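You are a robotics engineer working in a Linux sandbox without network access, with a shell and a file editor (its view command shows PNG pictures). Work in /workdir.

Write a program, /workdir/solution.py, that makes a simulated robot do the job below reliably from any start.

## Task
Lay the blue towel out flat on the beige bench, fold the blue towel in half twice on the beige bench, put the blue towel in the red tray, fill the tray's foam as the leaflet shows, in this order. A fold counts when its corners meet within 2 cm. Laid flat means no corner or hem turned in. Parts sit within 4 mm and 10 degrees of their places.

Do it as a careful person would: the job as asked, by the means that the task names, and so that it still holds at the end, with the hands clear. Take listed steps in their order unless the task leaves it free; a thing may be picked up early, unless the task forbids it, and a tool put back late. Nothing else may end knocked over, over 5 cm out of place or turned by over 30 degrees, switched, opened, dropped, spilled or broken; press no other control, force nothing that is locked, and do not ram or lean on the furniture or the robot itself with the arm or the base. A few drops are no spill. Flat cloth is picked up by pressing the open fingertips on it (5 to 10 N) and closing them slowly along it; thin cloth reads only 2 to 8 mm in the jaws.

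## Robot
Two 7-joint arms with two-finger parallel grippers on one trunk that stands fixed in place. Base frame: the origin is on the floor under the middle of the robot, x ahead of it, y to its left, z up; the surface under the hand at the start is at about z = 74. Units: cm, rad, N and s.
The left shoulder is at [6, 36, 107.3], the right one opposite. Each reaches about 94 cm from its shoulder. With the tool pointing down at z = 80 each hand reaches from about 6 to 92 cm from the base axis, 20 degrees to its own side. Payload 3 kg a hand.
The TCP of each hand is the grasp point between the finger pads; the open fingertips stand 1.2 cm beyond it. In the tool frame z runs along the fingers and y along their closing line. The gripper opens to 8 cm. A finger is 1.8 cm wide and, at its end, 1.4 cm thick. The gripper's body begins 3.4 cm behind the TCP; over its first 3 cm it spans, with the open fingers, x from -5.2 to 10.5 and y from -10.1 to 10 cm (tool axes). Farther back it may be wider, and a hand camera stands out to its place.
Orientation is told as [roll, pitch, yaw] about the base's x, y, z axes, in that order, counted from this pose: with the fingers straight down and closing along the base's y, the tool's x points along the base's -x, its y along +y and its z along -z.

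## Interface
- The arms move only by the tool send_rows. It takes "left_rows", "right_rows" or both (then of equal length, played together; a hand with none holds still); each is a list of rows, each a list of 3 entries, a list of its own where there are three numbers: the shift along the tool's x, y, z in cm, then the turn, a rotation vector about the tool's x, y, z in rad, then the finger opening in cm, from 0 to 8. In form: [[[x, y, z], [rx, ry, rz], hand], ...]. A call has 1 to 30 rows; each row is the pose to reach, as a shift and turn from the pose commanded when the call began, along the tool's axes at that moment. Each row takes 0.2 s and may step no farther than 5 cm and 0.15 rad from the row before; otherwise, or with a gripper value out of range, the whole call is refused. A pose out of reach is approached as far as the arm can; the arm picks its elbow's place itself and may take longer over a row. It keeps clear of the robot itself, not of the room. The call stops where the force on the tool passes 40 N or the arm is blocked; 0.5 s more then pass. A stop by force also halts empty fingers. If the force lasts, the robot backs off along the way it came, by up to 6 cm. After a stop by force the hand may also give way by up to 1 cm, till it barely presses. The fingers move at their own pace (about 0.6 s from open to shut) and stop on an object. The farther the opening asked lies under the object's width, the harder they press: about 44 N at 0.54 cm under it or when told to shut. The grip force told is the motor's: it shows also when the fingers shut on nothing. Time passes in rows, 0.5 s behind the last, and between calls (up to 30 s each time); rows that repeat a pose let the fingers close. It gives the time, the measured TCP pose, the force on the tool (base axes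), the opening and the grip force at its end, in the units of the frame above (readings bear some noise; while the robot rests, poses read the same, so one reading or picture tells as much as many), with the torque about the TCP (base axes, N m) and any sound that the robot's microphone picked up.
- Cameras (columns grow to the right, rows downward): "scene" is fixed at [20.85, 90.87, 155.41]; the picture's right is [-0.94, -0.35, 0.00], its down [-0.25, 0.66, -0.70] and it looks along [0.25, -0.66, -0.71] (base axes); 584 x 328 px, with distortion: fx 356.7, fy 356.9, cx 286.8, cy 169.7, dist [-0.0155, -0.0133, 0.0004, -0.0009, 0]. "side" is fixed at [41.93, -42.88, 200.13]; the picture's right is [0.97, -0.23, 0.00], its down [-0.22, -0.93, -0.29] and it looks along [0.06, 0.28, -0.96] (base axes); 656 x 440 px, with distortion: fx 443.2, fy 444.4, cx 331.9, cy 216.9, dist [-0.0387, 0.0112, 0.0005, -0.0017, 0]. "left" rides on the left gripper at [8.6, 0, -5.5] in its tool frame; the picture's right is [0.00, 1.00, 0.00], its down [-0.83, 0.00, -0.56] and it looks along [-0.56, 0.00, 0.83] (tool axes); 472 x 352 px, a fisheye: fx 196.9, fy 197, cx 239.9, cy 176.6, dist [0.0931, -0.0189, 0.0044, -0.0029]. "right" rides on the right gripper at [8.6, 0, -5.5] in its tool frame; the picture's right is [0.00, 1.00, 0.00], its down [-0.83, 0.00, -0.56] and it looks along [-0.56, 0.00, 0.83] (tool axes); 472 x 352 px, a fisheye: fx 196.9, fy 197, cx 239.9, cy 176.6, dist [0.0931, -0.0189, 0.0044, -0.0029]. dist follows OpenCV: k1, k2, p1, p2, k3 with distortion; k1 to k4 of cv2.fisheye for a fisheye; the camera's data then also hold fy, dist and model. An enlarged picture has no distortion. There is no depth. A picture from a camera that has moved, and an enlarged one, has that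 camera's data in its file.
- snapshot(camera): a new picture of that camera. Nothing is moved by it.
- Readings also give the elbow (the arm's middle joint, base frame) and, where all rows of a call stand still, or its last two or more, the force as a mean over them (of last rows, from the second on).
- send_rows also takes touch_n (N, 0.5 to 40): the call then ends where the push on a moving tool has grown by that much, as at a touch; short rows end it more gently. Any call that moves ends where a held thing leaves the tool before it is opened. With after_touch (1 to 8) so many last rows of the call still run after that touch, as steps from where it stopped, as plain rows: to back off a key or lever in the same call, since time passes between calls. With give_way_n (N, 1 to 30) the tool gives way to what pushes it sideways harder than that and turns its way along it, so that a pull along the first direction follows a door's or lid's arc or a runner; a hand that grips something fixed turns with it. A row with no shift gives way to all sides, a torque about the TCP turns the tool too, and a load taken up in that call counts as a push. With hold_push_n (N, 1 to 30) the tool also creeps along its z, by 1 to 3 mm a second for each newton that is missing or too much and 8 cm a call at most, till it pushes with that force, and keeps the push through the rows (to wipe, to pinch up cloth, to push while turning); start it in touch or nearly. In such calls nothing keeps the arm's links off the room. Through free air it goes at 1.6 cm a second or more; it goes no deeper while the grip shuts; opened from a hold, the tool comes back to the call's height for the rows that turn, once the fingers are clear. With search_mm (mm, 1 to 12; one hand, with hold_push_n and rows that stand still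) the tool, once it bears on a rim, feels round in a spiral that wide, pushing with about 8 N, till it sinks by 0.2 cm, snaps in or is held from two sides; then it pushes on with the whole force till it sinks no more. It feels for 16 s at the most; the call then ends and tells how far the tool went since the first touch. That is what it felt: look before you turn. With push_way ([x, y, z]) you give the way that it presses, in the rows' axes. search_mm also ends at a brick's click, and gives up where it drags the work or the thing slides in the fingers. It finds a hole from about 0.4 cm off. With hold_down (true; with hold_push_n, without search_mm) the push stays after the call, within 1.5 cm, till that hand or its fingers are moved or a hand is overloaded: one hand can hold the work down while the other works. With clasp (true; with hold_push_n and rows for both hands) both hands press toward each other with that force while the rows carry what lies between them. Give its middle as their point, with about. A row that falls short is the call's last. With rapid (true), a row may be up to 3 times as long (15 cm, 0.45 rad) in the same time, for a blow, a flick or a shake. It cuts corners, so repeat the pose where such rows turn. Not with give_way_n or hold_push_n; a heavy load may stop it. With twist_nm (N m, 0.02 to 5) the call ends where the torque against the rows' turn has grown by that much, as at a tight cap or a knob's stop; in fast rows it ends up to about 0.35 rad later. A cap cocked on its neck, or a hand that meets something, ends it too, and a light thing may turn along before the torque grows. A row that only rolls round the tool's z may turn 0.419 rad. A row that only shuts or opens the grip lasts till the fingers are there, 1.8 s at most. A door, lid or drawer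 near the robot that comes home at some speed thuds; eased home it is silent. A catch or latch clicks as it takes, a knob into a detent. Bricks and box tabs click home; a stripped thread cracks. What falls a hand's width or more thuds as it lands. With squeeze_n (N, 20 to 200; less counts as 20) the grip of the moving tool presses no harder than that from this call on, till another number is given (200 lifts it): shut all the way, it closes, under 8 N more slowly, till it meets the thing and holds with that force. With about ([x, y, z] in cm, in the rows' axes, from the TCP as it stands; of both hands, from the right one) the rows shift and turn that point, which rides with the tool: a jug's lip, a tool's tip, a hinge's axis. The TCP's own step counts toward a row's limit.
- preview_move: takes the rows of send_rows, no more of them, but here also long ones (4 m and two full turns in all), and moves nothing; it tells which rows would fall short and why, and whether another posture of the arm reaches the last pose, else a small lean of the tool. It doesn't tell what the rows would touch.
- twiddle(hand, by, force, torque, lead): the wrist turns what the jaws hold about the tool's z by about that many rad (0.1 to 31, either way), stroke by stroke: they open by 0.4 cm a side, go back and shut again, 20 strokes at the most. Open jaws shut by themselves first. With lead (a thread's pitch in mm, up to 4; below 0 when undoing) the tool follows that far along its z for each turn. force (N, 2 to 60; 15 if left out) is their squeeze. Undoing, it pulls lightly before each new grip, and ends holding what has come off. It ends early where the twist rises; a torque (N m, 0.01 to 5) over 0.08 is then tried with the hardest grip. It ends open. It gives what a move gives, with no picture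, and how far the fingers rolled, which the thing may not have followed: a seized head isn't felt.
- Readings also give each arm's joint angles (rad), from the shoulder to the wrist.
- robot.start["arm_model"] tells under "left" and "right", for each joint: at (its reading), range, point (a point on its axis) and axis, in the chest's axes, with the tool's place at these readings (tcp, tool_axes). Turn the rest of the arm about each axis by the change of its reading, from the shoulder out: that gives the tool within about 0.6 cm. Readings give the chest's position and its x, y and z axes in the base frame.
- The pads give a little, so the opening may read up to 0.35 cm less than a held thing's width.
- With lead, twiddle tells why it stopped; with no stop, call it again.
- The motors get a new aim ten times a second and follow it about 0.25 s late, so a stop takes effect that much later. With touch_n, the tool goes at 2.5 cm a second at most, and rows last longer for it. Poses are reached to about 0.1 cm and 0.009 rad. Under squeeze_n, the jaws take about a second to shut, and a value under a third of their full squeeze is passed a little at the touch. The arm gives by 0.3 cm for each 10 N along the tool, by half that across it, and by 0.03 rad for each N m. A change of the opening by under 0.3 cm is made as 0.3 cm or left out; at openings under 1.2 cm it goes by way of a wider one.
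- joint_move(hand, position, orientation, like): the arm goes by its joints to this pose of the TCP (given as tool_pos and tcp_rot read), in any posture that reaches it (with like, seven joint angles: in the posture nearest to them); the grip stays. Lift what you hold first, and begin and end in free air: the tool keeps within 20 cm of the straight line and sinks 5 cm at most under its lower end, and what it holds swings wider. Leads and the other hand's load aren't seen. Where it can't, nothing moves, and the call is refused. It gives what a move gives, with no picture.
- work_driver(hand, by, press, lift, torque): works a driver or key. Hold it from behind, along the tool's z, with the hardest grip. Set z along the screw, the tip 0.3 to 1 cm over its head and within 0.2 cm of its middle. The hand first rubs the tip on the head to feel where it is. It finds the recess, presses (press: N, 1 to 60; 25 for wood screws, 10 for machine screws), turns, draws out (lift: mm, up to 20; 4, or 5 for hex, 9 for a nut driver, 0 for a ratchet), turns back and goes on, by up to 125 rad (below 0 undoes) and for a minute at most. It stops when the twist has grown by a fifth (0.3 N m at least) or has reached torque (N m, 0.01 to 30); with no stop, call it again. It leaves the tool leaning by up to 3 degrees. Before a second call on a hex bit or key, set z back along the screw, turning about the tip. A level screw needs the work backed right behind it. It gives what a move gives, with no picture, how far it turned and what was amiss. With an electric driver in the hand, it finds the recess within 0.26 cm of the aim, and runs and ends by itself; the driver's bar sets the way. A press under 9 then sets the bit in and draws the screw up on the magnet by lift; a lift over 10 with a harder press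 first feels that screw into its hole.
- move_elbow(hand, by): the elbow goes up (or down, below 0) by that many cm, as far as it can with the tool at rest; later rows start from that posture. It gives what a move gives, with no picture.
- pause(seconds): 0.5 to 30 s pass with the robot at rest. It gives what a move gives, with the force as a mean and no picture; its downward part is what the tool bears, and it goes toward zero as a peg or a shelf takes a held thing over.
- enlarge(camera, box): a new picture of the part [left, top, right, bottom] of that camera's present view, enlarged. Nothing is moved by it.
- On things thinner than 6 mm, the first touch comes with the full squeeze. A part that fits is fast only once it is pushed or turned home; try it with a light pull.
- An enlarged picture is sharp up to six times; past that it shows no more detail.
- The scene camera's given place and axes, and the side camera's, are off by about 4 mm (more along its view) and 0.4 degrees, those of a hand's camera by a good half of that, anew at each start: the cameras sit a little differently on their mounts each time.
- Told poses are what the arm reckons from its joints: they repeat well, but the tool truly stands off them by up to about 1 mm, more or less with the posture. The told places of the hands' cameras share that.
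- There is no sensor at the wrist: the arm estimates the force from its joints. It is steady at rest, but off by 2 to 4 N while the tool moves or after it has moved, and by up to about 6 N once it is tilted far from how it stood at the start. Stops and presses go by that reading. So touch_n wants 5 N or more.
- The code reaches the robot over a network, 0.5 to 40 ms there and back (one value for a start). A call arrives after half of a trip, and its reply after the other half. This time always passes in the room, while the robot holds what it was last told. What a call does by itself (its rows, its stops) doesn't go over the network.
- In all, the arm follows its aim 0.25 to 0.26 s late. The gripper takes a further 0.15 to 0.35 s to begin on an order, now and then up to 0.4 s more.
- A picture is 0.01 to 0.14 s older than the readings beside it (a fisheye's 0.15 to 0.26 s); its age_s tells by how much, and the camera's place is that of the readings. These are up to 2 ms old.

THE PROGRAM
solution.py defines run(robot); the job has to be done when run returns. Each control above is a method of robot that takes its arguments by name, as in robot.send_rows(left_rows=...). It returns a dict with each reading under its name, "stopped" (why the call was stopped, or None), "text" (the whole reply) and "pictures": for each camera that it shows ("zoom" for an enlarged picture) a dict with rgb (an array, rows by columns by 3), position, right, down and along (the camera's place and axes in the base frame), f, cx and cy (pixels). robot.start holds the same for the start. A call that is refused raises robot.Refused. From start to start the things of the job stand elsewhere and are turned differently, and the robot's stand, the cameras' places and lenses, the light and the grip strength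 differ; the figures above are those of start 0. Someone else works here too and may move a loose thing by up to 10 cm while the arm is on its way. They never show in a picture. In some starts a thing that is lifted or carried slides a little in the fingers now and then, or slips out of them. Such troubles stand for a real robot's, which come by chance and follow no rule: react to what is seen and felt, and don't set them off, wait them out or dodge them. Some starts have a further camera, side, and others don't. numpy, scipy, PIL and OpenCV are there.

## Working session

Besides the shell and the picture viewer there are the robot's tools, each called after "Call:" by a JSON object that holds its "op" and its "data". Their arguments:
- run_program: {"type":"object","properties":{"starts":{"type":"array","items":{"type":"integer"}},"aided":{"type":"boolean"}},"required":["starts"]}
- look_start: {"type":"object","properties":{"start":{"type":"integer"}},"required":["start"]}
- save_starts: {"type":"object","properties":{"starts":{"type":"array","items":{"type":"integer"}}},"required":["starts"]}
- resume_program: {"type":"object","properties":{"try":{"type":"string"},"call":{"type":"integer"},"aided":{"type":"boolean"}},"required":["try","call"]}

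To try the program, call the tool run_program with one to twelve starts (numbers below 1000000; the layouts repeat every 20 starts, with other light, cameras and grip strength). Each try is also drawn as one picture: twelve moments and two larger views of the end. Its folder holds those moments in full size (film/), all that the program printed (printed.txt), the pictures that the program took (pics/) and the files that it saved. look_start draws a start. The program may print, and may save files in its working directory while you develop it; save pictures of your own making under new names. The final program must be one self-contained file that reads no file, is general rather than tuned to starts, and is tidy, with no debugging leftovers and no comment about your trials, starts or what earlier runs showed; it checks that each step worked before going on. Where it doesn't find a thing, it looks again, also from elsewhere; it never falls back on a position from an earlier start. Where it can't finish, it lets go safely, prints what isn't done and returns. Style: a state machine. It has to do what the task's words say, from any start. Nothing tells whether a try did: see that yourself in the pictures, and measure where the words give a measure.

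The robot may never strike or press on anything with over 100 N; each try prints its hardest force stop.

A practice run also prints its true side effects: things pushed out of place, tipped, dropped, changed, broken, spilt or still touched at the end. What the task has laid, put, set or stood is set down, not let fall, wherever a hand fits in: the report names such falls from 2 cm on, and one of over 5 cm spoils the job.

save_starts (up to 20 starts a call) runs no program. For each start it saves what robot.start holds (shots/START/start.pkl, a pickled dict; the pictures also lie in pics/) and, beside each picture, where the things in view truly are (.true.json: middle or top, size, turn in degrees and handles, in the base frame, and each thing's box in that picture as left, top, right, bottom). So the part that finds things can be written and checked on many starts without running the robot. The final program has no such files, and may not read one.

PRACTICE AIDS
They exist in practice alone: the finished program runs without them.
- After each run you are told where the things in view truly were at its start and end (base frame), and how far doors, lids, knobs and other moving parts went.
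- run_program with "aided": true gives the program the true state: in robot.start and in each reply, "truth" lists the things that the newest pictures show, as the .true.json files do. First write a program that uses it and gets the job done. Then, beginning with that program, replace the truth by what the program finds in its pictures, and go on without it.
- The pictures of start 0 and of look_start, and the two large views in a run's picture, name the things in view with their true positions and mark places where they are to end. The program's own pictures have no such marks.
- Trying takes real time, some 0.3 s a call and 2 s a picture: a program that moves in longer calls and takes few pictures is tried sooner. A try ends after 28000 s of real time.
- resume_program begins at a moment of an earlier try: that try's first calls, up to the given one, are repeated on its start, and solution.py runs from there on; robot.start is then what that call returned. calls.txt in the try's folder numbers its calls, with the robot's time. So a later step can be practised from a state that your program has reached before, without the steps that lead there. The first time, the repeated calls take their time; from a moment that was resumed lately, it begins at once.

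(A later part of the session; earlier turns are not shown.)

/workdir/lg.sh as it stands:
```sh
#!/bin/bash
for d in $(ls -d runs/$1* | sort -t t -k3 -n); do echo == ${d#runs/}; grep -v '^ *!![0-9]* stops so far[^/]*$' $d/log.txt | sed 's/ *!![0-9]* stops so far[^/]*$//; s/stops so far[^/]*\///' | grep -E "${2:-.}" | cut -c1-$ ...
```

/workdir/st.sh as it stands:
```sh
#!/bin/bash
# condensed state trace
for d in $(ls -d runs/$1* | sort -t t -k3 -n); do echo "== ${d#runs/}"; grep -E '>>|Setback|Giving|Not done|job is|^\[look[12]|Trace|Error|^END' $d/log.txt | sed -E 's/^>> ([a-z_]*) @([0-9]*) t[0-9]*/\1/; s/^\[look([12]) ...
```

```bash
cd /workdir; ./st.sh 093; ./lg.sh 093 . 170
```

```text
== 093_start303
survey clear mr spread spread shake_out spread shake_out spread draw_out spread draw_out fold_once { a move was cut short} mr fold_twice <1.9> even_out { the second fold is not neat} mr shake_out Giving up on 'spread'. tidy Not done: lay the towel flat; fold it twice; put it in the tray; fill the foam; put the tray back 

== 093_start304
survey clear mr spread draw_out fold_once <0.6> fold_twice <2.1> even_out stow <3.7> settle dock Not done: fill the foam; put the tray back 

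== 093_start308
survey clear { a move was cut short} clear mr spread draw_out fold_once <1.7> fold_twice { a move was cut short} mr shake_out spread shake_out spread spread draw_out fold_once <2.9> fold_twice { a move was cut short} mr shake_out spread Giving up on 'spread'. tidy Not done: lay the towel flat; fold it twice; put it in the tray; fill the foam; put the tray back 

== 093_start311
survey clear mr spread draw_out fold_once <4.8> { the first fold is not neat} mr spread spread draw_out fold_once <0.8> fold_twice <1.8> even_out stow { a move was cut short} mr shake_out spread spread shake_out { a hand missed the towel} mr Giving up on 'spread'. tidy Not done: lay the towel flat; fold it twice; put it in the tray; fill the foam; put the tray back 

== 093_start315
survey clear take l bit 2.6 [47. 32.1 77.2 -1.1 0.3 0.1] 1.6 { the bit case is not in the fingers} clear mr spread draw_out fold_once <0.3> fold_twice { a hand missed the towel's end} mr spread spread draw_out fold_once <0.6> fold_twice <1.4> even_out { the second fold is not neat} mr shake_out spread spread shake_out Giving up on 'spread'. tidy Not done: lay the towel flat; fold it twice; put it in the tray; fill the foam; put the tray back 

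== 093_start317
survey clear mr spread draw_out fold_once { a move was cut short} mr fold_twice { a move was cut short} mr stow <6.5> settle dock Not done: fill the foam; put the tray back 

== 093_start303
>> survey @0 t0
>> clear @8 t8
  fallen ear [43.02 33.64 74.    0.13] 0.54 False
  fallen ear [46.81 38.22 74.   -1.49] 0.53 False
  fallen oil [56.71 30.07 74.   -0.28] 0.50 False
  fallen air [71.5  50.26 74.    0.84] 0.62 False
  fallen air [60.53 29.58 74.   -0.13] 0.53 False
take l oil 2.3 [62.4 28.9 78.3 -1.9  0.7 -0.2] 0.8 set 0.00 3.09
take l bit 1.4 [72.8 26.8 77.2 -0.2  0.   0. ] -3.1 set -0.06 2.18
>> make_room @35 t65
>> assess @50 t88
[look0] #53 t93/165 (23.7 25.0 0.2) (31.2 18.7 1.2) (24.2 10.2 0.7) (11.8 31.4 0.1) 0.28 top 5.9 
   neat False [18.09 14.67] area 300 fill 1.131 gap 4.6 groove 18.2 15.8 c [19.73 10.5 ] -0.58
>> spread @53 t93
  hem -0.4 [array([15.7, 15.5,  1.3, -1.8, -0.2,  0.1]), array([15.4,  4.3,  1.3,  1.6,  0.2, -0. ])]
  press [(0.39, 9), (0.22, 6)] lifted [0.37, 0.24]
  span 22.5 [25 37]
>> assess @67 t130
[look0] #72 t137/336 (19.5 23.6 0.1) (35.9 11.1 0.1) (8.9 -1.4 0.1) (3.6 17.4 0.7) 0.62 top 5.0 
   neat False [27.72 24.37] area 677 fill 1.002 gap 5.4 groove 7.9 6.5 c [17.17  2.88] 0.59
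>> spread @72 t137
>> shake_out @72 t137
  tip left [ 5.7 10.7  1.1 -1.3  0.   0. ]
  press [(0.05, 0)] lifted [0.58]
>> assess @84 t169
[look0] #87 t175/444 (13.1 9.5 2.0) (26.0 22.0 0.8) (16.7 18.2 0.4) (2.7 -6.7 1.2) 0.31 top 4.6 
   neat False [12.04 25.84] area 335 fill 1.077 gap 4.8 groove 3.2 1.6 c [14.85 -4.98] -0.29
>> spread @87 t175
>> shake_out @87 t175
  tip right [26.4  6.8  1.1  1.7 -0.  -0. ]
  press [(0.27, 7)] lifted [0.95]
>> assess @102 t207
[look0] #107 t214/562 (11.9 15.2 0.1) (4.6 -2.3 0.1) (17.8 24.1 0.1) (36.9 21.4 1.1) 0.45 top 4.6 
   neat False [16.14 25.91] area 484 fill 1.157 gap 6.9 groove 0.6 0.3 c [18.55 -3.28] -0.38
>> spread @107 t214
  hem 2.6 [array([18.2,  9.3,  1.1, -2.4,  0. , -0. ]), array([  7. , -14.3,   1.1,   1.5,  -0. ,   0. ])]
  press [(0.44, 7), (0.25, 11)] lifted [0.0, 0.24]
  press [(0.47, 7)] lifted [0.37]
  span 26.0 [1 2 2 9]
  far left 301  far right 302
>> assess @129 t255
[look0] #132 t261/737 (24.5 -1.2 0.1) (-0.6 -3.4 -7.0) (-1.6 27.7 -10.2) (19.2 29.8 0.1) 0.74 top 0.8 
   neat False [24.07 32.31] area 774 fill 0.996 gap 1.7 groove 0.0 0.0 c [10.85  2.02] 0.11
>> draw_out @132 t261
  press [(0.23, 4), (0.11, 6)] drawn [array([-2.6,  3.4,  3.2]), array([-3.1,  3. ,  3. ])] -14.152661761960175
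>> assess @136 t272
[look0] #139 t276/779 (36.4 -4.3 0.1) (2.7 -5.2 0.6) (1.7 28.1 0.1) (33.7 26.7 0.1) 1.0 top 1.0 
   neat False [33.16 32.91] area 1088 fill 0.997 gap 1.7 groove 0.0 0.0 c [18.65 -0.24] 0.02
>> spread @139 t276
  hem 3.9 [array([ 3.7, 13.9,  1.1, -1.6,  0. , -0. ]), array([  4.2, -14.9,   1.1,   1.6,  -0. ,  -0. ])]
  press [(0.27, 4), (0.22, 12)] lifted [0.24, 0.24]
  span 30.0 [2 3 4 2 3 4 3 8]
  far left 329  far right 360
>> assess @160 t317
[look0] #163 t323/940 (26.9 -4.8 0.1) (-1.2 -4.4 -4.7) (-1.8 28.7 -5.0) (26.5 28.6 0.1) 0.89 top 0.7 
   neat False [27.96 33.02] area 924 fill 1.000 gap 0.5 groove 0.0 0.0 c [12.68 -0.07] 0.00
>> draw_out @163 t323
  press [(0.21, 2), (0.09, 7)] drawn [array([-0.9,  0.6,  2.5]), array([-5.7,  1.9,  2.5])] -14.5
>> assess @167 t333
[look0] #170 t338/974 (36.2 -4.6 0.1) (2.5 -4.7 0.1) (2.2 28.7 0.1) (35.2 28.6 0.1) 1.0 top 1.0 
   neat True [33.41 33.02] area 1102 fill 0.999 gap 0.7 groove 0.0 0.0 c [19.01 -0.14] 0.00
>> fold_once @170 t338
  place [9.1 7.9 2.6 2.9]
  press [(0.32, 3), (0.21, 7)] lifted [0.24, 0.24]
  span 31.2 [2 2 3 8]
  !!183 right hand: row 11 (row 11: the arm would meet the other arm; short by 1.5 cm and 0.0 rad)
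Setback in 'fold_once': a move was cut short
>> make_room @187 t377
>> assess @191 t386
[look0] #196 t394/1146 (-3.8 6.8 -0.1) (-3.3 8.3 0.6) (28.4 -2.2 0.7) (27.2 -3.2 0.1) 0.5 top 1.7 meet 1.6
   neat False [33.23 16.57] area 549 fill 0.996 gap 0.9 groove 0.0 0.0 c [14.26 -2.56] -0.33
>> fold_twice @196 t394
  jut 3.10 edge -0.60
  press [(0.4, 3), (0.17, 4)]  press [(0.27, 6)] shut [0.24, 0.24] lifted [0.17, 0.24]
  corner [-0.23  0.04]
[look2] #216 t449/1413 (25.4 -3.3 2.8) (19.0 11.3 3.3) (28.0 -2.2 0.5) (27.2 -3.3 0.1) 0.26 top 3.5 meet 1.9
   neat False [16.46 16.5 ] area 270 fill 0.995 gap 1.4 groove 20.4 16.0 c [22.17 -5.52] -0.29
>> even_out @216 t449
  short [0.0, 0.0]
Setback in 'even_out': the second fold is not neat
>> make_room @220 t454
>> assess @224 t460
[look0] #227 t464/1437 (25.4 -3.3 2.8) (19.0 11.3 3.3) (28.0 -2.2 0.5) (27.2 -3.3 0.1) 0.26 top 3.5 meet 1.9
   neat False [16.42 16.51] area 268 fill 0.989 gap 1.4 groove 15.9 13.0 c [22.15 -5.34] -0.29
>> shake_out @227 t464
  tip right [30.7 -0.9  1.1  2.  -0.  -0. ]
  press [(0.22, 6)] lifted [0.24]
>> assess @237 t494
[look0] #240 t499/1605 (18.0 -3.1 0.1) (9.2 2.7 4.1) (21.9 18.8 0.1) (23.0 19.6 0.1) 0.26 top 4.6 
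   neat False [ 9.02 26.25] area 270 fill 1.141 gap 2.9 groove 13.5 11.4 c [14.54 -4.22] -0.36
Giving up on 'spread'.
>> tidy @240 t499
Not done: lay the towel flat; fold it twice; put it in the tray; fill the foam; put the tray back
[end] #240 t499/1605 (18.0 -3.1 0.1) (9.2 2.7 4.1) (21.9 18.8 0.1) (23.0 19.6 0.1) 0.26 top 4.6 
   in tray [[-3.1, 15.4, 0.1], [-12.1, 21.1, 4.1], [0.3, 37.4, 0.1], [1.5, 38.2, 0.1]]
END tray [ 0.4 -7.1] -1.0 oil 97.92/-0.50/0 gre 75.40/-0.50/0 bit 63.92/-0.50/-89 thr 66.95/-0.50/0 air 91.12/-0.50/0 ear 58.72/-0.50/6
== 093_start304
>> survey @0 t0
>> clear @8 t7
take l bit 1.1 [68.9 24.3 77.2 -1.7  0.  -0. ] 1.6 set 0.09 5.38
take l gre 0.5 [65.2 15.5 78.   1.7 -0.3 -0. ] 0.3 set 0.13 4.77
>> make_room @38 t71
>> assess @53 t96
[look0] #56 t103/184 (27.8 23.8 0.1) (33.8 15.9 1.3) (29.1 11.3 1.9) (17.8 33.0 0.2) 0.3 top 5.5 
   neat False [18.44 18.85] area 332 fill 0.956 gap 3.5 groove 17.6 16.2 c [24.04 10.04] -0.19
>> spread @56 t103
  hem 3.9 [array([19.5, 18.4,  1.1, -2. ,  0. , -0. ]), array([28.7,  0.8,  1.1,  1.4, -0. ,  0. ])]
  press [(0.29, 5), (0.3, 5)] lifted [0.25, 0.2]
  span 29.0 [ 3  2 -3 -1  0 -1  8]
  far left 282  far right 179
>> assess @76 t136
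[look0] #79 t141/326 (25.8 29.8 0.5) (27.1 -3.6 0.1) (-2.4 -5.1 -4.8) (-1.6 27.9 -5.9) 0.87 top 0.6 
   neat False [27.96 32.73] area 914 fill 0.999 gap 0.8 groove 0.0 0.0 c [12.53  0.46] 0.03
>> draw_out @79 t141
  press [(0.22, 2), (0.23, 5)] drawn [array([-2.2,  0.3,  4.5]), array([-2.1, -0.1,  3. ])] -14.365208931239184
>> assess @83 t152
[look0] #86 t158/361 (34.8 28.9 0.8) (35.5 -4.4 0.1) (1.6 -5.2 0.1) (1.4 28.5 0.1) 1.0 top 0.8 
   neat True [33.47 33.14] area 1112 fill 1.003 gap 0.3 groove 0.0 0.0 c [18.14 -0.2 ] 0.00
>> fold_once @86 t158
  place [10.   6.3  2.6  2.9]
  press [(0.28, 5), (0.31, 5)] lifted [0.25, 0.25]
  span 31.4 [1 1 0 9]
[look1] #104 t204/507 (-3.7 10.9 -0.5) (28.0 -0.8 0.1) (28.5 -0.8 0.2) (-3.4 10.4 -0.3) 0.52 top 1.2 meet 0.6
   neat True [33.94 16.7 ] area 567 fill 0.999 gap 0.6 groove 0.0 0.0 c [14.82  0.5 ] -0.35
>> fold_twice @104 t204
  jut 2.73 edge -0.89
  press [(0.46, 9), (0.24, 7)]  !!110 stopped in row 11 (right hand): the held thing left the tool
  press [(0.27, 8)]  !!116 stopped in row 8 (left hand): the held thing left the tool
  !!117 stopped in row 3 (left hand): the held thing left the tool
 shut [0.36, 0.36] lifted [0.2, 0.27]
  corner [-0.11 -0.12]
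[look2] #127 t257/705 (26.2 -1.2 1.0) (28.0 -0.8 0.1) (28.2 -0.6 0.2) (27.8 -1.5 0.9) 0.28 top 1.7 MEET 2.1
   neat True [16.81 17.43] area 292 fill 0.998 gap 0.5 groove 0.5 0.0 c [22.69 -2.71] -0.34
>> even_out @127 t257
  short [0.0, 0.0]
>> stow @127 t257
  press [(0.46, 9), (0.33, 10)]  !!134 stopped in row 15 (right hand): the held thing left the tool
 shut 0.49 lifted [0.22]
[look2] #145 t304/914 (37.0 -15.2 0.5) (31.6 -8.1 0.7) (35.0 -9.8 0.5) (36.1 -11.4 0.6) 0.25 top 3.8 meet 3.7
   neat False [16.9  17.14] area 281 fill 0.969 gap 4.0 groove 6.6 3.8 c [ 26.63 -28.75] -0.00
  inside 0.2 groove 2.6
>> settle @145 t304
  short [1.6500000000000006, 0.0]
  press [(0.28, 6)][look2] #152 t316/953 (37.0 -13.7 0.7) (31.6 -8.0 0.5) (35.0 -9.7 0.5) (36.2 -10.8 0.8) 0.24 top 3.9 MEET 7.9
   neat False [16.83 16.89] area 276 fill 0.971 gap 3.9 groove 4.2 2.8 c [ 26.68 -28.73] -0.01
  short [2.450000000000001, 0.0]
  press [(0.25, 7)][look2] #159 t330/996 (37.1 -12.4 1.0) (31.5 -7.9 0.5) (35.0 -9.6 0.5) (36.2 -10.1 0.9) 0.24 top 3.9 MEET 7.2
   neat False [16.85 16.44] area 272 fill 0.982 gap 3.8 groove 4.4 2.0 c [ 26.65 -28.13] -0.00
>> dock @159 t330
Not done: fill the foam; put the tray back
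[end] #159 t330/996 (37.1 -12.4 1.0) (31.5 -7.9 0.5) (35.0 -9.6 0.5) (36.2 -10.1 0.9) 0.24 top 3.9 MEET 7.2
   in tray [[16.0, 6.4, 1.0], [10.3, 10.8, 0.5], [13.7, 9.1, 0.5], [15.1, 8.7, 0.9]]
END tray [ 0.5 -7. ] -1.0 oil 75.10/-0.50/0 gre 83.29/-0.50/0 bit 80.91/-0.50/-90 thr 82.32/-0.50/0 air 80.64/-0.50/0 ear 58.68/-0.50/-16
== 093_start308
>> survey @0 t0
>> clear @8 t7
  fallen air [41.6  56.62 74.   -0.43] 0.50 False
  fallen oil [42.53 51.96 74.    1.36] 0.56 False
  fallen oil [42.44 51.99 74.    1.34] 0.56 False
  fallen ear [49.23 24.91 74.    1.18] 0.55 False
  fallen air [45.57 32.39 74.    1.64] 0.73 False
  fallen ear [49.17 24.91 74.    1.17] 0.54 False
take l thr 0.1 [67.6 16.1 78.   0.3  0.1 -0.3] -1.0 set -0.02 2.19
  !!29 left hand: row 1 (row 1: joint 5, 6 at its end; short by 2.1 cm and 0.0 rad)
Setback in 'clear': a move was cut short
  !!31 left hand: row 1 (row 1: joint 5, 6 at its end; short by 2.2 cm and 0.017 rad)
>> clear @33 t43
  !!34 left hand: row 1 (row 1: joint 5, 6 at its end; short by 3.2 cm and 0.017 rad)
  fallen air [45.16 55.76 74.    3.11] 0.50 False
  fallen oil [42.32 52.02 74.    1.33] 0.56 False
  fallen oil [42.42 52.   74.    1.34] 0.56 False
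  fallen ear [49.06 25.   74.    1.12] 0.55 False
  fallen air [45.56 32.39 74.    1.63] 0.73 False
  fallen ear [49.12 24.95 74.    1.14] 0.54 False
  fallen air [46.3  33.31 74.    2.98] 0.54 False
  fallen air [44.68 35.23 74.   -0.97] 0.68 False
  fallen air [44.57 35.33 74.   -0.97] 0.67 False
take l ear 0.8 [50.9 28.2 77.  -0.5  0.   0. ] 0.0 set -0.10 2.55
>> make_room @63 t88
>> assess @78 t116
[look0] #81 t121/224 (21.1 19.3 0.1) (23.2 9.8 1.6) (20.4 7.0 1.5) (11.9 27.5 0.1) 0.28 top 6.0 
   neat False [17.24 18.31] area 307 fill 0.972 gap 3.7 groove 20.2 17.5 c [15.38  5.61] -0.34
>> spread @81 t121
  hem 2.9 [array([12.6, 14.7,  1.1, -2.5,  0. , -0. ]), array([19.8, -3.4,  1.3,  1.4,  0.2, -0.1])]
  press [(0.25, 7), (0.28, 13)] lifted [0.27, 0.19]
  span 28.0 [ 0  1  2  2  4 14]
  far left 410  far right 309
>> assess @100 t154
[look0] #103 t159/378 (23.0 32.0 0.2) (25.7 -1.2 0.1) (-2.3 -3.4 -6.5) (-0.5 27.5 -6.5) 0.8 top 0.5 
   neat False [26.05 33.03] area 859 fill 0.998 gap 1.0 groove 0.0 0.0 c [11.47  2.13] 0.07
>> draw_out @103 t159
  press [(0.21, 3), (0.22, 5)] drawn [array([-1.9,  2.6,  1.9]), array([-4.6,  0.5,  3.6])] -14.5
>> assess @107 t170
[look0] #110 t174/410 (34.8 29.2 0.1) (35.2 -4.1 0.1) (1.5 -4.6 0.1) (1.5 28.8 0.1) 0.99 top 0.6 
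   neat True [33.53 33.39] area 1119 fill 1.000 gap 0.5 groove 0.0 0.0 c [17.88  0.15] 0.00
>> fold_once @110 t174
  place [1.3 1.6 1.2 3.3]
  press [(0.3, 5), (0.33, 4)]  !!114 stopped in row 3 (right hand):  limit at 40 N
  !!115 stopped in row 3 (right hand):  limit at 40 N
  !!116 stopped in row 3 (right hand):  limit at 40 N
  !!117 stopped in row 1 (right hand):  limit at 40 N
  !!119 stopped in row 1 (right hand):  limit at 40 N
 lifted [0.29, 0.29]
  span 31.6 [1 3 3 8]
[look1] #133 t218/556 (28.5 -2.1 1.9) (-3.5 7.6 -0.2) (-3.3 8.1 -0.5) (28.2 -0.4 1.2) 0.52 top 1.9 meet 1.7
   neat True [33.99 16.76] area 570 fill 1.001 gap 0.5 groove 0.0 0.0 c [14.65 -1.59] -0.31
>> fold_twice @133 t218
  jut 2.43 edge -1.13
  press [(0.33, 7), (0.17, 10)]  !!139 stopped in row 12 (right hand): the held thing left the tool
  !!144 stopped in row 5 (left hand):  limit at 40 N
  press [(0.23, 8)]  !!146 stopped in row 2 (left hand):  limit at 40 N
 shut [0.34, 0.29] lifted [0.17, 0.21]
  corner [0.17 0.42]
  !!154 right hand: row 1 (row 1: joint 3, 6 at its end; short by 3.9 cm and 0.0 rad)
Setback in 'fold_twice': a move was cut short
  !!158 right hand: row 1 (row 1: joint 3, 6 at its end; short by 2.0 cm and 0.017 rad)
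>> make_room @158 t278
  !!161 right hand: row 1 (row 1: joint 3, 6 at its end; short by 2.3 cm and 0.0 rad)
>> assess @162 t287
[look0] #165 t292/807 (28.0 -2.2 0.6) (28.5 -2.3 0.8) (21.4 0.8 0.6) (27.9 -0.2 0.4) 0.27 top 2.6 MEET 7.7
   neat False [17.14 17.1 ] area 291 fill 0.993 gap 0.7 groove 4.0 3.5 c [22.75 -4.19] -0.29
>> shake_out @165 t292
  tip left [19.9  3.6  1.1 -1.1  0.   0. ]
  press [(0.1, -1)] lifted [0.17]
>> assess @176 t318
[look0] #179 t325/923 (15.6 17.4 0.1) (13.9 14.4 0.4) (11.9 9.5 1.7) (13.8 15.1 0.1) 0.22 top 3.9 meet 2.9
   neat False [12.33 19.34] area 237 fill 0.995 gap 2.6 groove 3.6 1.6 c [11.61 -7.08] -0.55
>> spread @179 t325
  hem 1.9 [array([15.4,  3.1,  1.1, -1.2,  0. ,  0. ]), array([  8.5, -15.3,   1.1,   1.7,  -0. ,  -0. ])]
  press [(0.5, 11), (0.37, 10)]  !!184 stopped in row 3 (left hand): the held thing left the tool
  !!185 stopped in row 4 (right hand):  limit at 40 N
  !!186 stopped in row 2 (right hand):  limit at 40 N
< truncated lines 253-424 >
... 0 0 5]
[look1] #197 t346/1082 (-3.3 21.8 -0.4) (28.2 9.9 0.1) (28.4 10.0 0.1) (-3.0 22.5 -0.5) 0.52 top 1.2 meet 0.8
   neat True [33.48 16.78] area 562 fill 1.000 gap 0.5 groove 0.0 0.0 c [15.42 11.48] -0.36
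>> fold_twice @197 t346
  jut 2.15 edge -0.61
  press [(0.32, 10), (0.15, 7)]  !!203 stopped in row 13 (right hand): the held thing left the tool
  press [(0.25, 9)]  !!209 stopped in row 9 (left hand): the held thing left the tool
 shut [0.22, 0.35] lifted [0.22, 0.3]
  corner [-0.16 -0.07]
[look2] #219 t397/1337 (28.3 9.4 1.2) (27.8 10.1 0.2) (28.4 10.0 0.1) (27.4 11.0 1.4) 0.27 top 2.4 MEET 1.8
   neat False [17.17 16.79] area 289 fill 1.001 gap 1.1 groove 8.0 5.8 c [24.01  8.25] -0.37
>> even_out @219 t397
  short [1.2000000000000002, 0.0]
  press [(0.21, 5)][look2] #226 t409/1374 (28.8 9.2 0.1) (27.8 10.0 0.3) (28.4 10.0 0.1) (28.4 10.6 1.5) 0.27 top 2.6 MEET 1.5
   neat True [17.06 16.9 ] area 288 fill 1.000 gap 1.1 groove 2.4 0.6 c [24.15  8.12] -0.36
  short [0.0, 0.0]
>> stow @226 t409
  press [(0.45, 9), (0.34, 7)] shut 0.7 lifted [0.35]
  !!239 right hand: row 5 (row 5: joint 1, 7 at its end; short by 1.1 cm and 0.017 rad)
Setback in 'stow': a move was cut short
>> make_room @244 t451
>> assess @248 t457
[look0] #251 t462/1668 (18.2 4.5 0.1) (18.4 5.0 0.2) (19.1 4.5 0.4) (15.5 5.3 0.1) 0.26 top 3.0 MEET 3.7
   neat False [16.05 17.95] area 284 fill 0.987 gap 1.2 groove 0.0 0.0 c [ 7.77 -3.34] 0.49
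>> shake_out @251 t462
  tip left [10.5  4.7  1.3 -1.9 -0.2  0.1]
  press [(0.25, 9)]  !!260 stopped in row 3 (left hand): the held thing left the tool
 lifted [0.0]
  press [(0.34, 10)] lifted [0.0]
  press [(0.45, 11)] lifted [0.19]
>> assess @274 t510
[look0] #277 t516/1905 (18.0 30.1 0.2) (25.3 18.7 0.4) (15.4 6.1 1.1) (11.8 15.6 3.1) 0.4 top 4.5 
   neat False [15.88 26.25] area 425 fill 1.020 gap 4.7 groove 21.4 19.0 c [15.28  0.17] -0.22
>> spread @277 t516
  hem 3.5 [array([24.4,  4.7,  1.1, -1.6,  0. , -0. ]), array([  8.4, -13.4,   1.1,   0.7,  -0. ,   0. ])]
  press [(0.27, 7), (0.38, 14)]  !!282 stopped in row 5 (right hand):  limit at 40 N
  !!283 stopped in row 2 (right hand):  limit at 40 N
  !!284 stopped in row 2 (right hand):  limit at 40 N
  !!285 stopped in row 1 (right hand):  limit at 44 N
  !!286 stopped in row 1 (right hand):  limit at 40 N
  !!287 stopped in row 1 (right hand):  limit at 43 N
  !!288 stopped in row 1 (right hand):  limit at 40 N
  !!289 stopped in row 1 (right hand):  limit at 40 N
 lifted [0.24, 0.41]
  span 30.0 [ 1 -1  1  0  1  2  2  6]
  far left 117  far right 91
>> assess @305 t555
[look0] #308 t562/2150 (20.0 13.9 0.5) (-3.9 29.4 -7.5) (-1.8 3.3 -24.7) (5.4 0.2 0.1) 0.43 top 1.5 
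   neat False [17.3 22.1] area 420 fill 1.098 gap 5.1 groove 0.1 0.0 c [ 6.64 -3.27] -0.51
>> spread @308 t562
>> shake_out @308 t562
  tip right [17.9  1.2  1.1  1.8 -0.  -0. ]
  !!314 stopped in row 5 (right hand):  limit at 40 N
  press [(0.27, 4)]  !!316 stopped in row 7 (right hand):  limit at 40 N
  !!317 stopped in row 1 (right hand):  limit at 40 N
  !!319 stopped in row 1 (right hand):  limit at 40 N
 lifted [0.0]
  press [(0.39, 1)]  !!324 stopped in row 1 (right hand):  limit at 40 N
  !!325 stopped in row 1 (right hand):  limit at 40 N
 lifted [0.0]
  !!329 stopped in row 5 (right hand):  limit at 40 N
  !!330 stopped in row 1 (right hand):  limit at 40 N
  !!331 stopped in row 1 (right hand):  limit at 40 N
  !!332 stopped in row 1 (right hand):  limit at 40 N
  !!333 stopped in row 1 (right hand):  limit at 40 N
  !!334 stopped in row 1 (right hand):  limit at 40 N
  !!335 stopped in row 1 (right hand):  limit at 40 N
  !!336 stopped in row 1 (right hand):  limit at 40 N
  press [(0.52, 0)]  !!337 stopped in row 3 (right hand):  limit at 40 N
  !!338 stopped in row 1 (right hand):  limit at 40 N
  !!339 stopped in row 2 (right hand):  limit at 40 N
  !!340 stopped in row 2 (right hand):  limit at 40 N
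  !!341 stopped in row 1 (right hand):  limit at 40 N
  !!342 stopped in row 3 (right hand):  limit at 40 N
  !!343 stopped in row 1 (right hand):  limit at 40 N
  !!344 stopped in row 1 (right hand):  limit at 40 N
  !!345 stopped in row 1 (right hand):  limit at 40 N
 lifted [0.0]
Setback in 'shake_out': a hand missed the towel
>> make_room @351 t610
>> assess @355 t615
[look0] #358 t620/2319 (19.3 14.2 0.3) (-2.6 30.1 -7.5) (-1.7 3.0 -24.8) (5.4 0.2 0.1) 0.42 top 1.4 
   neat False [16.91 22.29] area 414 fill 1.098 gap 4.8 groove 0.0 0.0 c [ 6.47 -3.14] -0.50
Giving up on 'spread'.
>> tidy @358 t620
Not done: lay the towel flat; fold it twice; put it in the tray; fill the foam; put the tray back
[end] #358 t620/2319 (19.3 14.2 0.3) (-2.6 30.1 -7.5) (-1.7 3.0 -24.8) (5.4 0.2 0.1) 0.42 top 1.4 
   in tray [[-2.0, 32.6, 0.3], [-24.1, 48.1, -7.5], [-22.8, 21.0, -24.8], [-15.6, 18.3, 0.1]]
END tray [ 0.2 -6.9] -1.0 oil 75.07/-0.50/0 gre 69.13/-0.50/0 bit 82.95/-0.50/30 thr 66.28/-0.50/0 air 74.47/-0.50/0 ear 66.09/-0.50/-22
== 093_start315
>> survey @0 t0
>> clear @8 t7
  fallen air [45.54 29.88 74.    0.6 ] 0.68 True
  fallen ear [47.14 43.02 74.   -1.51] 0.54 False
take l bit 2.6 [47.  32.1 77.2 -1.1  0.3  0.1] 1.6 Setback in 'clear': the bit case is not in the fingers
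>> clear @23 t27
  fallen ear [47.09 43.02 74.   -1.5 ] 0.53 False
take l bit 1.1 [39.4 34.2 77.2 -1.2  0.3  0.1] 1.6 set -0.01 5.38
>> make_room @43 t64
>> assess @58 t91
[look0] #61 t97/164 (23.2 16.7 0.1) (27.2 11.6 1.4) (18.4 5.4 0.1) (10.9 28.1 0.1) 0.32 top 6.2 
   neat False [19.54 16.96] area 348 fill 1.050 gap 2.7 groove 21.3 19.1 c [16.34  5.93] -0.22
>> spread @61 t97
  hem 3.3 [array([11.5, 14.5,  1.1, -2. ,  0. , -0. ]), array([18.7, -4.3,  1.3,  2.6,  0.1,  0.2])]
  press [(0.23, 7), (0.29, 8)] lifted [0.25, 0.25]
  span 28.0 [-2  0 -2 -1  0  4]
  far left 334  far right 315
>> assess @80 t131
[look0] #83 t138/306 (25.2 30.6 0.6) (25.9 -2.8 0.1) (-1.0 -3.6 -6.3) (-0.8 29.2 -6.4) 0.83 top 0.6 
   neat False [26.75 33.07] area 886 fill 1.001 gap 0.3 groove 0.0 0.0 c [11.98  1.72] 0.02
>> draw_out @83 t138
  press [(0.19, 6), (0.21, 4)] drawn [array([-1.6,  1.9,  6.3]), array([-0.6, -0.3,  3.7])] -14.5
>> assess @87 t149
[look0] #90 t154/341 (34.7 28.7 0.5) (35.2 -4.6 0.1) (1.4 -5.2 0.1) (1.2 28.1 0.1) 0.98 top 0.9 
   neat True [33.52 33.18] area 1113 fill 1.001 gap 0.6 groove 0.0 0.0 c [17.82 -0.21] -0.00
>> fold_once @90 t154
  place [3.6 6.8 2.6 2.9]
  press [(0.3, 8), (0.3, 9)] lifted [0.29, 0.29]
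  span 31.4 [0 0 0 5]
[look1] #108 t198/482 (28.0 -0.9 1.2) (-3.5 10.5 -0.1) (-3.5 10.8 -0.2) (28.2 -0.6 0.6) 0.52 top 1.2 meet 0.3
   neat True [33.65 16.73] area 564 fill 1.003 gap 0.3 groove 0.0 0.0 c [14.94  0.46] -0.35
>> fold_twice @108 t198
  jut 2.54 edge -1.00
  press [(0.32, 8), (0.22, 6)]  press [(0.26, 8)]  !!119 stopped in row 9 (left hand): the held thing left the tool
 shut [0.02, 0.36] lifted [0.02, 0.34]
Setback in 'fold_twice': a hand missed the towel's end
>> make_room @125 t240
>> assess @129 t248
[look0] #132 t253/654 (28.0 -0.7 1.2) (-3.4 10.6 0.5) (-3.1 10.9 -0.1) (28.0 -0.5 0.6) 0.51 top 2.0 meet 0.4
   neat False [33.36 16.64] area 551 fill 0.992 gap 1.4 groove 0.0 0.0 c [14.83  0.23] -0.34
>> spread @132 t253
  hem 3.7 [array([ 3.7, 10.4,  1.1, -1.7,  0. , -0. ]), array([32.3,  1.9,  1.1,  1.2, -0. ,  0. ])]
  press [(0.27, 12), (0.28, 9)]  !!137 stopped in row 3 (right hand): the held thing left the tool
 lifted [1.26, 0.73]
  span 27.0 [1 0 0 0 6]
  far left 0  far right 0
>> assess @152 t293
[look0] #155 t297/823 (10.2 -5.7 0.1) (11.1 27.6 0.1) (16.8 27.8 0.1) (12.2 -4.6 0.1) 0.37 top 3.4 meet 5.7
   neat False [11.85 32.79] area 401 fill 1.032 gap 1.3 groove 13.0 11.6 c [ 8.02 -0.33] -0.05
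>> spread @155 t297
  hem 3.0 [array([15.3, 14.5,  1.1, -2. ,  0. , -0. ]), array([ 11.7, -14.4,   1.1,   1.4,  -0. ,   0. ])]
  press [(0.31, 11), (0.37, 14)]  !!160 stopped in row 4 (right hand): the held thing left the tool
 lifted [0.25, 0.25]
  span 30.0 [-1 -1 -2 -1 -2 -1 -1  5]
  far left 257  far right 373
>> assess @178 t336
[look0] #181 t343/979 (25.9 -4.9 0.1) (25.5 28.7 0.1) (-2.4 28.3 -6.3) (-2.8 -4.7 -6.1) 0.85 top 0.5 
   neat False [27.07 33.  ] area 891 fill 0.997 gap 0.4 groove 0.0 0.0 c [12.06 -0.19] 0.01
>> draw_out @181 t343
  press [(0.18, 6), (0.21, 6)] drawn [array([-2.2,  2. ,  5.9]), array([-1.4, -0.1,  5.1])] -14.5
>> assess @185 t353
[look0] #188 t358/1013 (35.2 -4.8 0.1) (35.2 28.7 0.1) (1.8 28.7 1.1) (1.9 -4.6 1.2) 1.0 top 1.4 
   neat True [33.54 33.  ] area 1106 fill 1.000 gap 0.3 groove 0.0 0.0 c [18.02 -0.14] -0.00
>> fold_once @188 t358
  place [3.6 6.8 2.6 2.9]
  press [(0.3, 8), (0.3, 9)] lifted [0.25, 0.25]
  span 31.1 [ 1  1 -1  3]
[look1] #206 t398/1170 (-3.5 10.6 -0.4) (28.0 -1.0 0.1) (28.5 -0.7 0.1) (-2.9 10.7 -1.0) 0.52 top 1.3 meet 0.6
   neat True [33.5  16.83] area 564 fill 0.999 gap 0.6 groove 0.0 0.0 c [14.74  0.29] -0.35
>> fold_twice @206 t398
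  jut 2.45 edge -1.10
  press [(0.3, 8), (0.2, 6)]  press [(0.25, 11)]  !!217 stopped in row 11 (left hand):  limit at 40 N
 shut [0.59, 0.23] lifted [0.25, 0.23]
  corner [ 0.12 -0.32]
[look2] #228 t442/1389 (26.8 -1.7 0.1) (27.9 -0.9 0.1) (28.5 -0.7 0.1) (17.9 14.0 2.2) 0.26 top 2.2 meet 1.4
   neat False [16.8 17.1] area 287 fill 0.999 gap 0.9 groove 15.9 13.5 c [23.08 -2.63] -0.37
>> even_out @228 t442
  short [0.0, 0.0]
Setback in 'even_out': the second fold is not neat
>> make_room @232 t446
>> assess @236 t452
[look0] #239 t457/1414 (26.8 -1.7 0.1) (27.9 -0.9 0.1) (28.5 -0.7 0.1) (17.9 14.0 2.2) 0.26 top 2.2 meet 1.4
   neat False [16.73 17.06] area 284 fill 0.996 gap 0.8 groove 14.1 12.0 c [23.16 -2.63] -0.37
>> shake_out @239 t457
  tip left [20.7  5.6  1.1 -1.3  0.   0. ]
  press [(0.23, 8)] lifted [0.23]
>> assess @250 t490
[look0] #253 t497/1602 (21.9 7.0 0.1) (25.2 8.3 0.1) (23.9 7.9 0.1) (18.7 1.8 0.1) 0.21 top 4.2 meet 2.2
   neat False [13.04 17.  ] area 223 fill 1.005 gap 4.2 groove 11.9 10.4 c [14.39 -8.85] -0.22
>> spread @253 t497
  hem 2.1 [array([23.4, -4.3,  1.1, -1.9,  0. , -0. ]), array([  9.9, -16.6,   1.1,   1.6,  -0. ,   0. ])]
  press [(0.39, 11), (0.59, 15)] lifted [0.84, 0.29]
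  span 22.5 [ 3 15]
>> assess @267 t523
[look0] #270 t529/1771 (22.2 8.8 0.1) (5.8 25.4 0.1) (7.5 23.5 0.1) (16.7 0.1 1.5) 0.29 top 4.4 
   neat False [14.24 20.79] area 321 fill 1.084 gap 4.3 groove 10.1 7.4 c [ 8.41 -2.22] 0.77
>> spread @270 t529
  hem 1.7 [array([ 3. ,  4.9,  1.1, -3.1,  0. , -0. ]), array([18.3, -9.8,  1.1,  1.8, -0. , -0. ])]
  press [(0.39, 10), (0.53, 13)] lifted [0.34, 0.25]
  span 30.0 [-2 -1 -1 -1 -1  1  1  2]
  far left 13  far right 10
>> assess @292 t567
[look0] #297 t573/1982 (24.9 17.8 0.1) (0.5 30.3 0.1) (23.1 20.2 0.1) (1.4 -1.0 2.1) 0.4 top 4.7 
   neat False [17.18 23.12] area 432 fill 1.088 gap 7.0 groove 2.8 1.8 c [9.71 1.94] -0.63
>> shake_out @297 t573
  tip right [22.7  5.4  1.1  1.7 -0.  -0. ]
  press [(0.25, 6)] lifted [0.0]
  press [(0.36, 8)] lifted [0.34]
>> assess @313 t610
[look0] #316 t615/2146 (10.6 -1.8 0.3) (11.5 16.3 0.1) (8.6 4.9 3.5) (18.1 10.9 0.1) 0.26 top 5.5 
   neat False [12.19 22.62] area 279 fill 1.013 gap 3.7 groove 15.8 12.5 c [13.35 -4.72] -0.43
Giving up on 'spread'.
>> tidy @316 t615
Not done: lay the towel flat; fold it twice; put it in the tray; fill the foam; put the tray back
[end] #316 t615/2146 (10.6 -1.8 0.3) (11.5 16.3 0.1) (8.6 4.9 3.5) (18.1 10.9 0.1) 0.26 top 5.5 
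   in tray [[-10.6, 16.5, 0.3], [-10.0, 34.6, 0.1], [-12.7, 23.2, 3.5], [-3.3, 29.3, 0.1]]
END tray [ 0.4 -7. ] -1.0 oil 86.99/-0.50/0 gre 80.12/-0.50/0 bit 85.39/-0.50/-89 thr 65.69/-0.50/0 air 79.59/-0.50/0 ear 57.11/-0.50/11
== 093_start317
>> survey @0 t0
>> clear @8 t7
take l thr 2.2 [39.1 27.7 77.6 -0.3  0.1  0.3] 0.0 set -0.01 2.26
  fallen air [31.98 15.54 74.   -0.74] 0.54 False
take l air 1.2 [33.3 14.3 77.2 -0.8  0.2  0.2] 0.5 set -0.11 2.05
>> make_room @34 t52
>> assess @49 t80
[look0] #52 t85/143 (31.7 18.9 0.1) (40.2 14.6 1.9) (36.4 5.2 0.1) (15.2 20.8 0.1) 0.34 top 6.0 
   neat False [20.45 17.16] area 370 fill 1.054 gap 2.6 groove 16.9 15.2 c [27.6   1.64] 0.39
>> spread @52 t85
  hem 3.8 [array([18. ,  6.8,  1.1, -1.5,  0. ,  0. ]), array([35. , -5.7,  1.1,  1.8, -0. , -0. ])]
  press [(0.3, 7), (0.28, 7)] lifted [0.24, 0.26]
  span 28.0 [1 0 2 2 2 9]
  far left 328  far right 405
>> assess @71 t118
[look0] #74 t123/284 (23.0 32.4 0.3) (27.1 -0.9 0.1) (-1.8 -4.3 -4.9) (-0.7 27.6 -8.0) 0.83 top 0.6 
   neat False [26.77 32.97] area 884 fill 1.002 gap 1.6 groove 0.0 0.0 c [12.07  1.96] 0.11
>> draw_out @74 t123
  press [(0.2, 6), (0.23, 6)] drawn [array([-6.2,  2.9,  9.1]), array([-4.3,  1.5,  5.2])] -14.485149465617265
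>> assess @78 t134
[look0] #81 t139/318 (34.5 29.2 0.4) (35.2 -4.2 0.1) (1.4 -4.7 0.1) (1.5 28.5 0.1) 1.0 top 0.8 
   neat True [33.55 33.23] area 1112 fill 0.998 gap 0.6 groove 0.0 0.0 c [18.32 -0.08] -0.00
>> fold_once @81 t139
  place [1.2 2.5 1.6 2.8]
  press [(0.3, 9), (0.3, 9)] lifted [0.26, 0.3]
  span 31.4 [0 1 2 6]
  !!97 stopped in row 8 (right hand):  limit at 40 N
Setback in 'fold_once': a move was cut short
>> make_room @101 t187
>> assess @105 t195
[look0] #108 t200/486 (28.2 -2.1 0.7) (-3.3 9.3 0.1) (-3.2 9.8 0.0) (28.6 -1.4 0.1) 0.52 top 1.5 meet 0.8
   neat False [33.73 16.76] area 567 fill 1.002 gap 0.3 groove 0.0 0.0 c [15.3  -0.75] -0.35
>> fold_twice @108 t200
  jut 2.64 edge -0.77
  press [(0.34, 10), (0.22, 8)]  press [(0.25, 10)]  !!119 stopped in row 9 (left hand): the held thing left the tool
  !!120 stopped in row 3 (left hand): the held thing left the tool
 shut [0.55, 0.32] lifted [0.22, 0.31]
  corner [0.23 0.73]
  !!129 right hand: row 1 (row 1: joint 3, 6 at its end; short by 2.8 cm and 0.0 rad)
Setback in 'fold_twice': a move was cut short
  !!133 right hand: row 1 (row 1: joint 3, 6 at its end; short by 2.4 cm and 0.0 rad)
>> make_room @133 t252
  !!136 right hand: row 1 (row 1: joint 3, 6 at its end; short by 3.4 cm and 0.0 rad)
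>> assess @137 t260
[look0] #140 t265/670 (27.7 -1.7 0.4) (28.8 -1.7 0.3) (27.1 -1.0 1.0) (28.7 -1.4 0.1) 0.26 top 2.2 MEET 1.8
   neat False [16.69 16.81] area 280 fill 0.998 gap 0.4 groove 0.1 0.0 c [23.5  -3.58] -0.32
>> stow @140 t265
  press [(0.45, 14), (0.34, 11)]  !!147 stopped in row 13 (right hand): the held thing left the tool
 shut 1.4 lifted [1.37]
[look2] #159 t306/839 (35.0 -9.2 0.5) (34.9 -11.0 0.7) (35.4 -13.6 0.8) (32.2 -7.9 0.8) 0.26 top 3.0 MEET 6.5
   neat False [15.91 18.45] area 291 fill 0.992 gap 1.1 groove 1.9 1.3 c [ 27.37 -29.32] -0.08
  inside 0.2 groove 1.2
>> settle @159 t306
  short [0.0, 0.0]
>> dock @159 t306
Not done: fill the foam; put the tray back
[end] #159 t306/839 (35.0 -9.2 0.5) (34.9 -11.0 0.7) (35.4 -13.6 0.8) (32.2 -7.9 0.8) 0.26 top 3.0 MEET 6.5
   in tray [[14.2, 9.3, 0.5], [14.2, 7.5, 0.7], [14.7, 5.0, 0.8], [11.5, 10.6, 0.8]]
END tray [ 0.1 -6.8] -1.0 oil 78.87/-0.50/0 gre 68.67/-0.50/0 bit 80.18/-0.50/-89 thr 65.06/-0.50/0 air 91.25/-0.50/0 ear 54.22/-0.50/16
```

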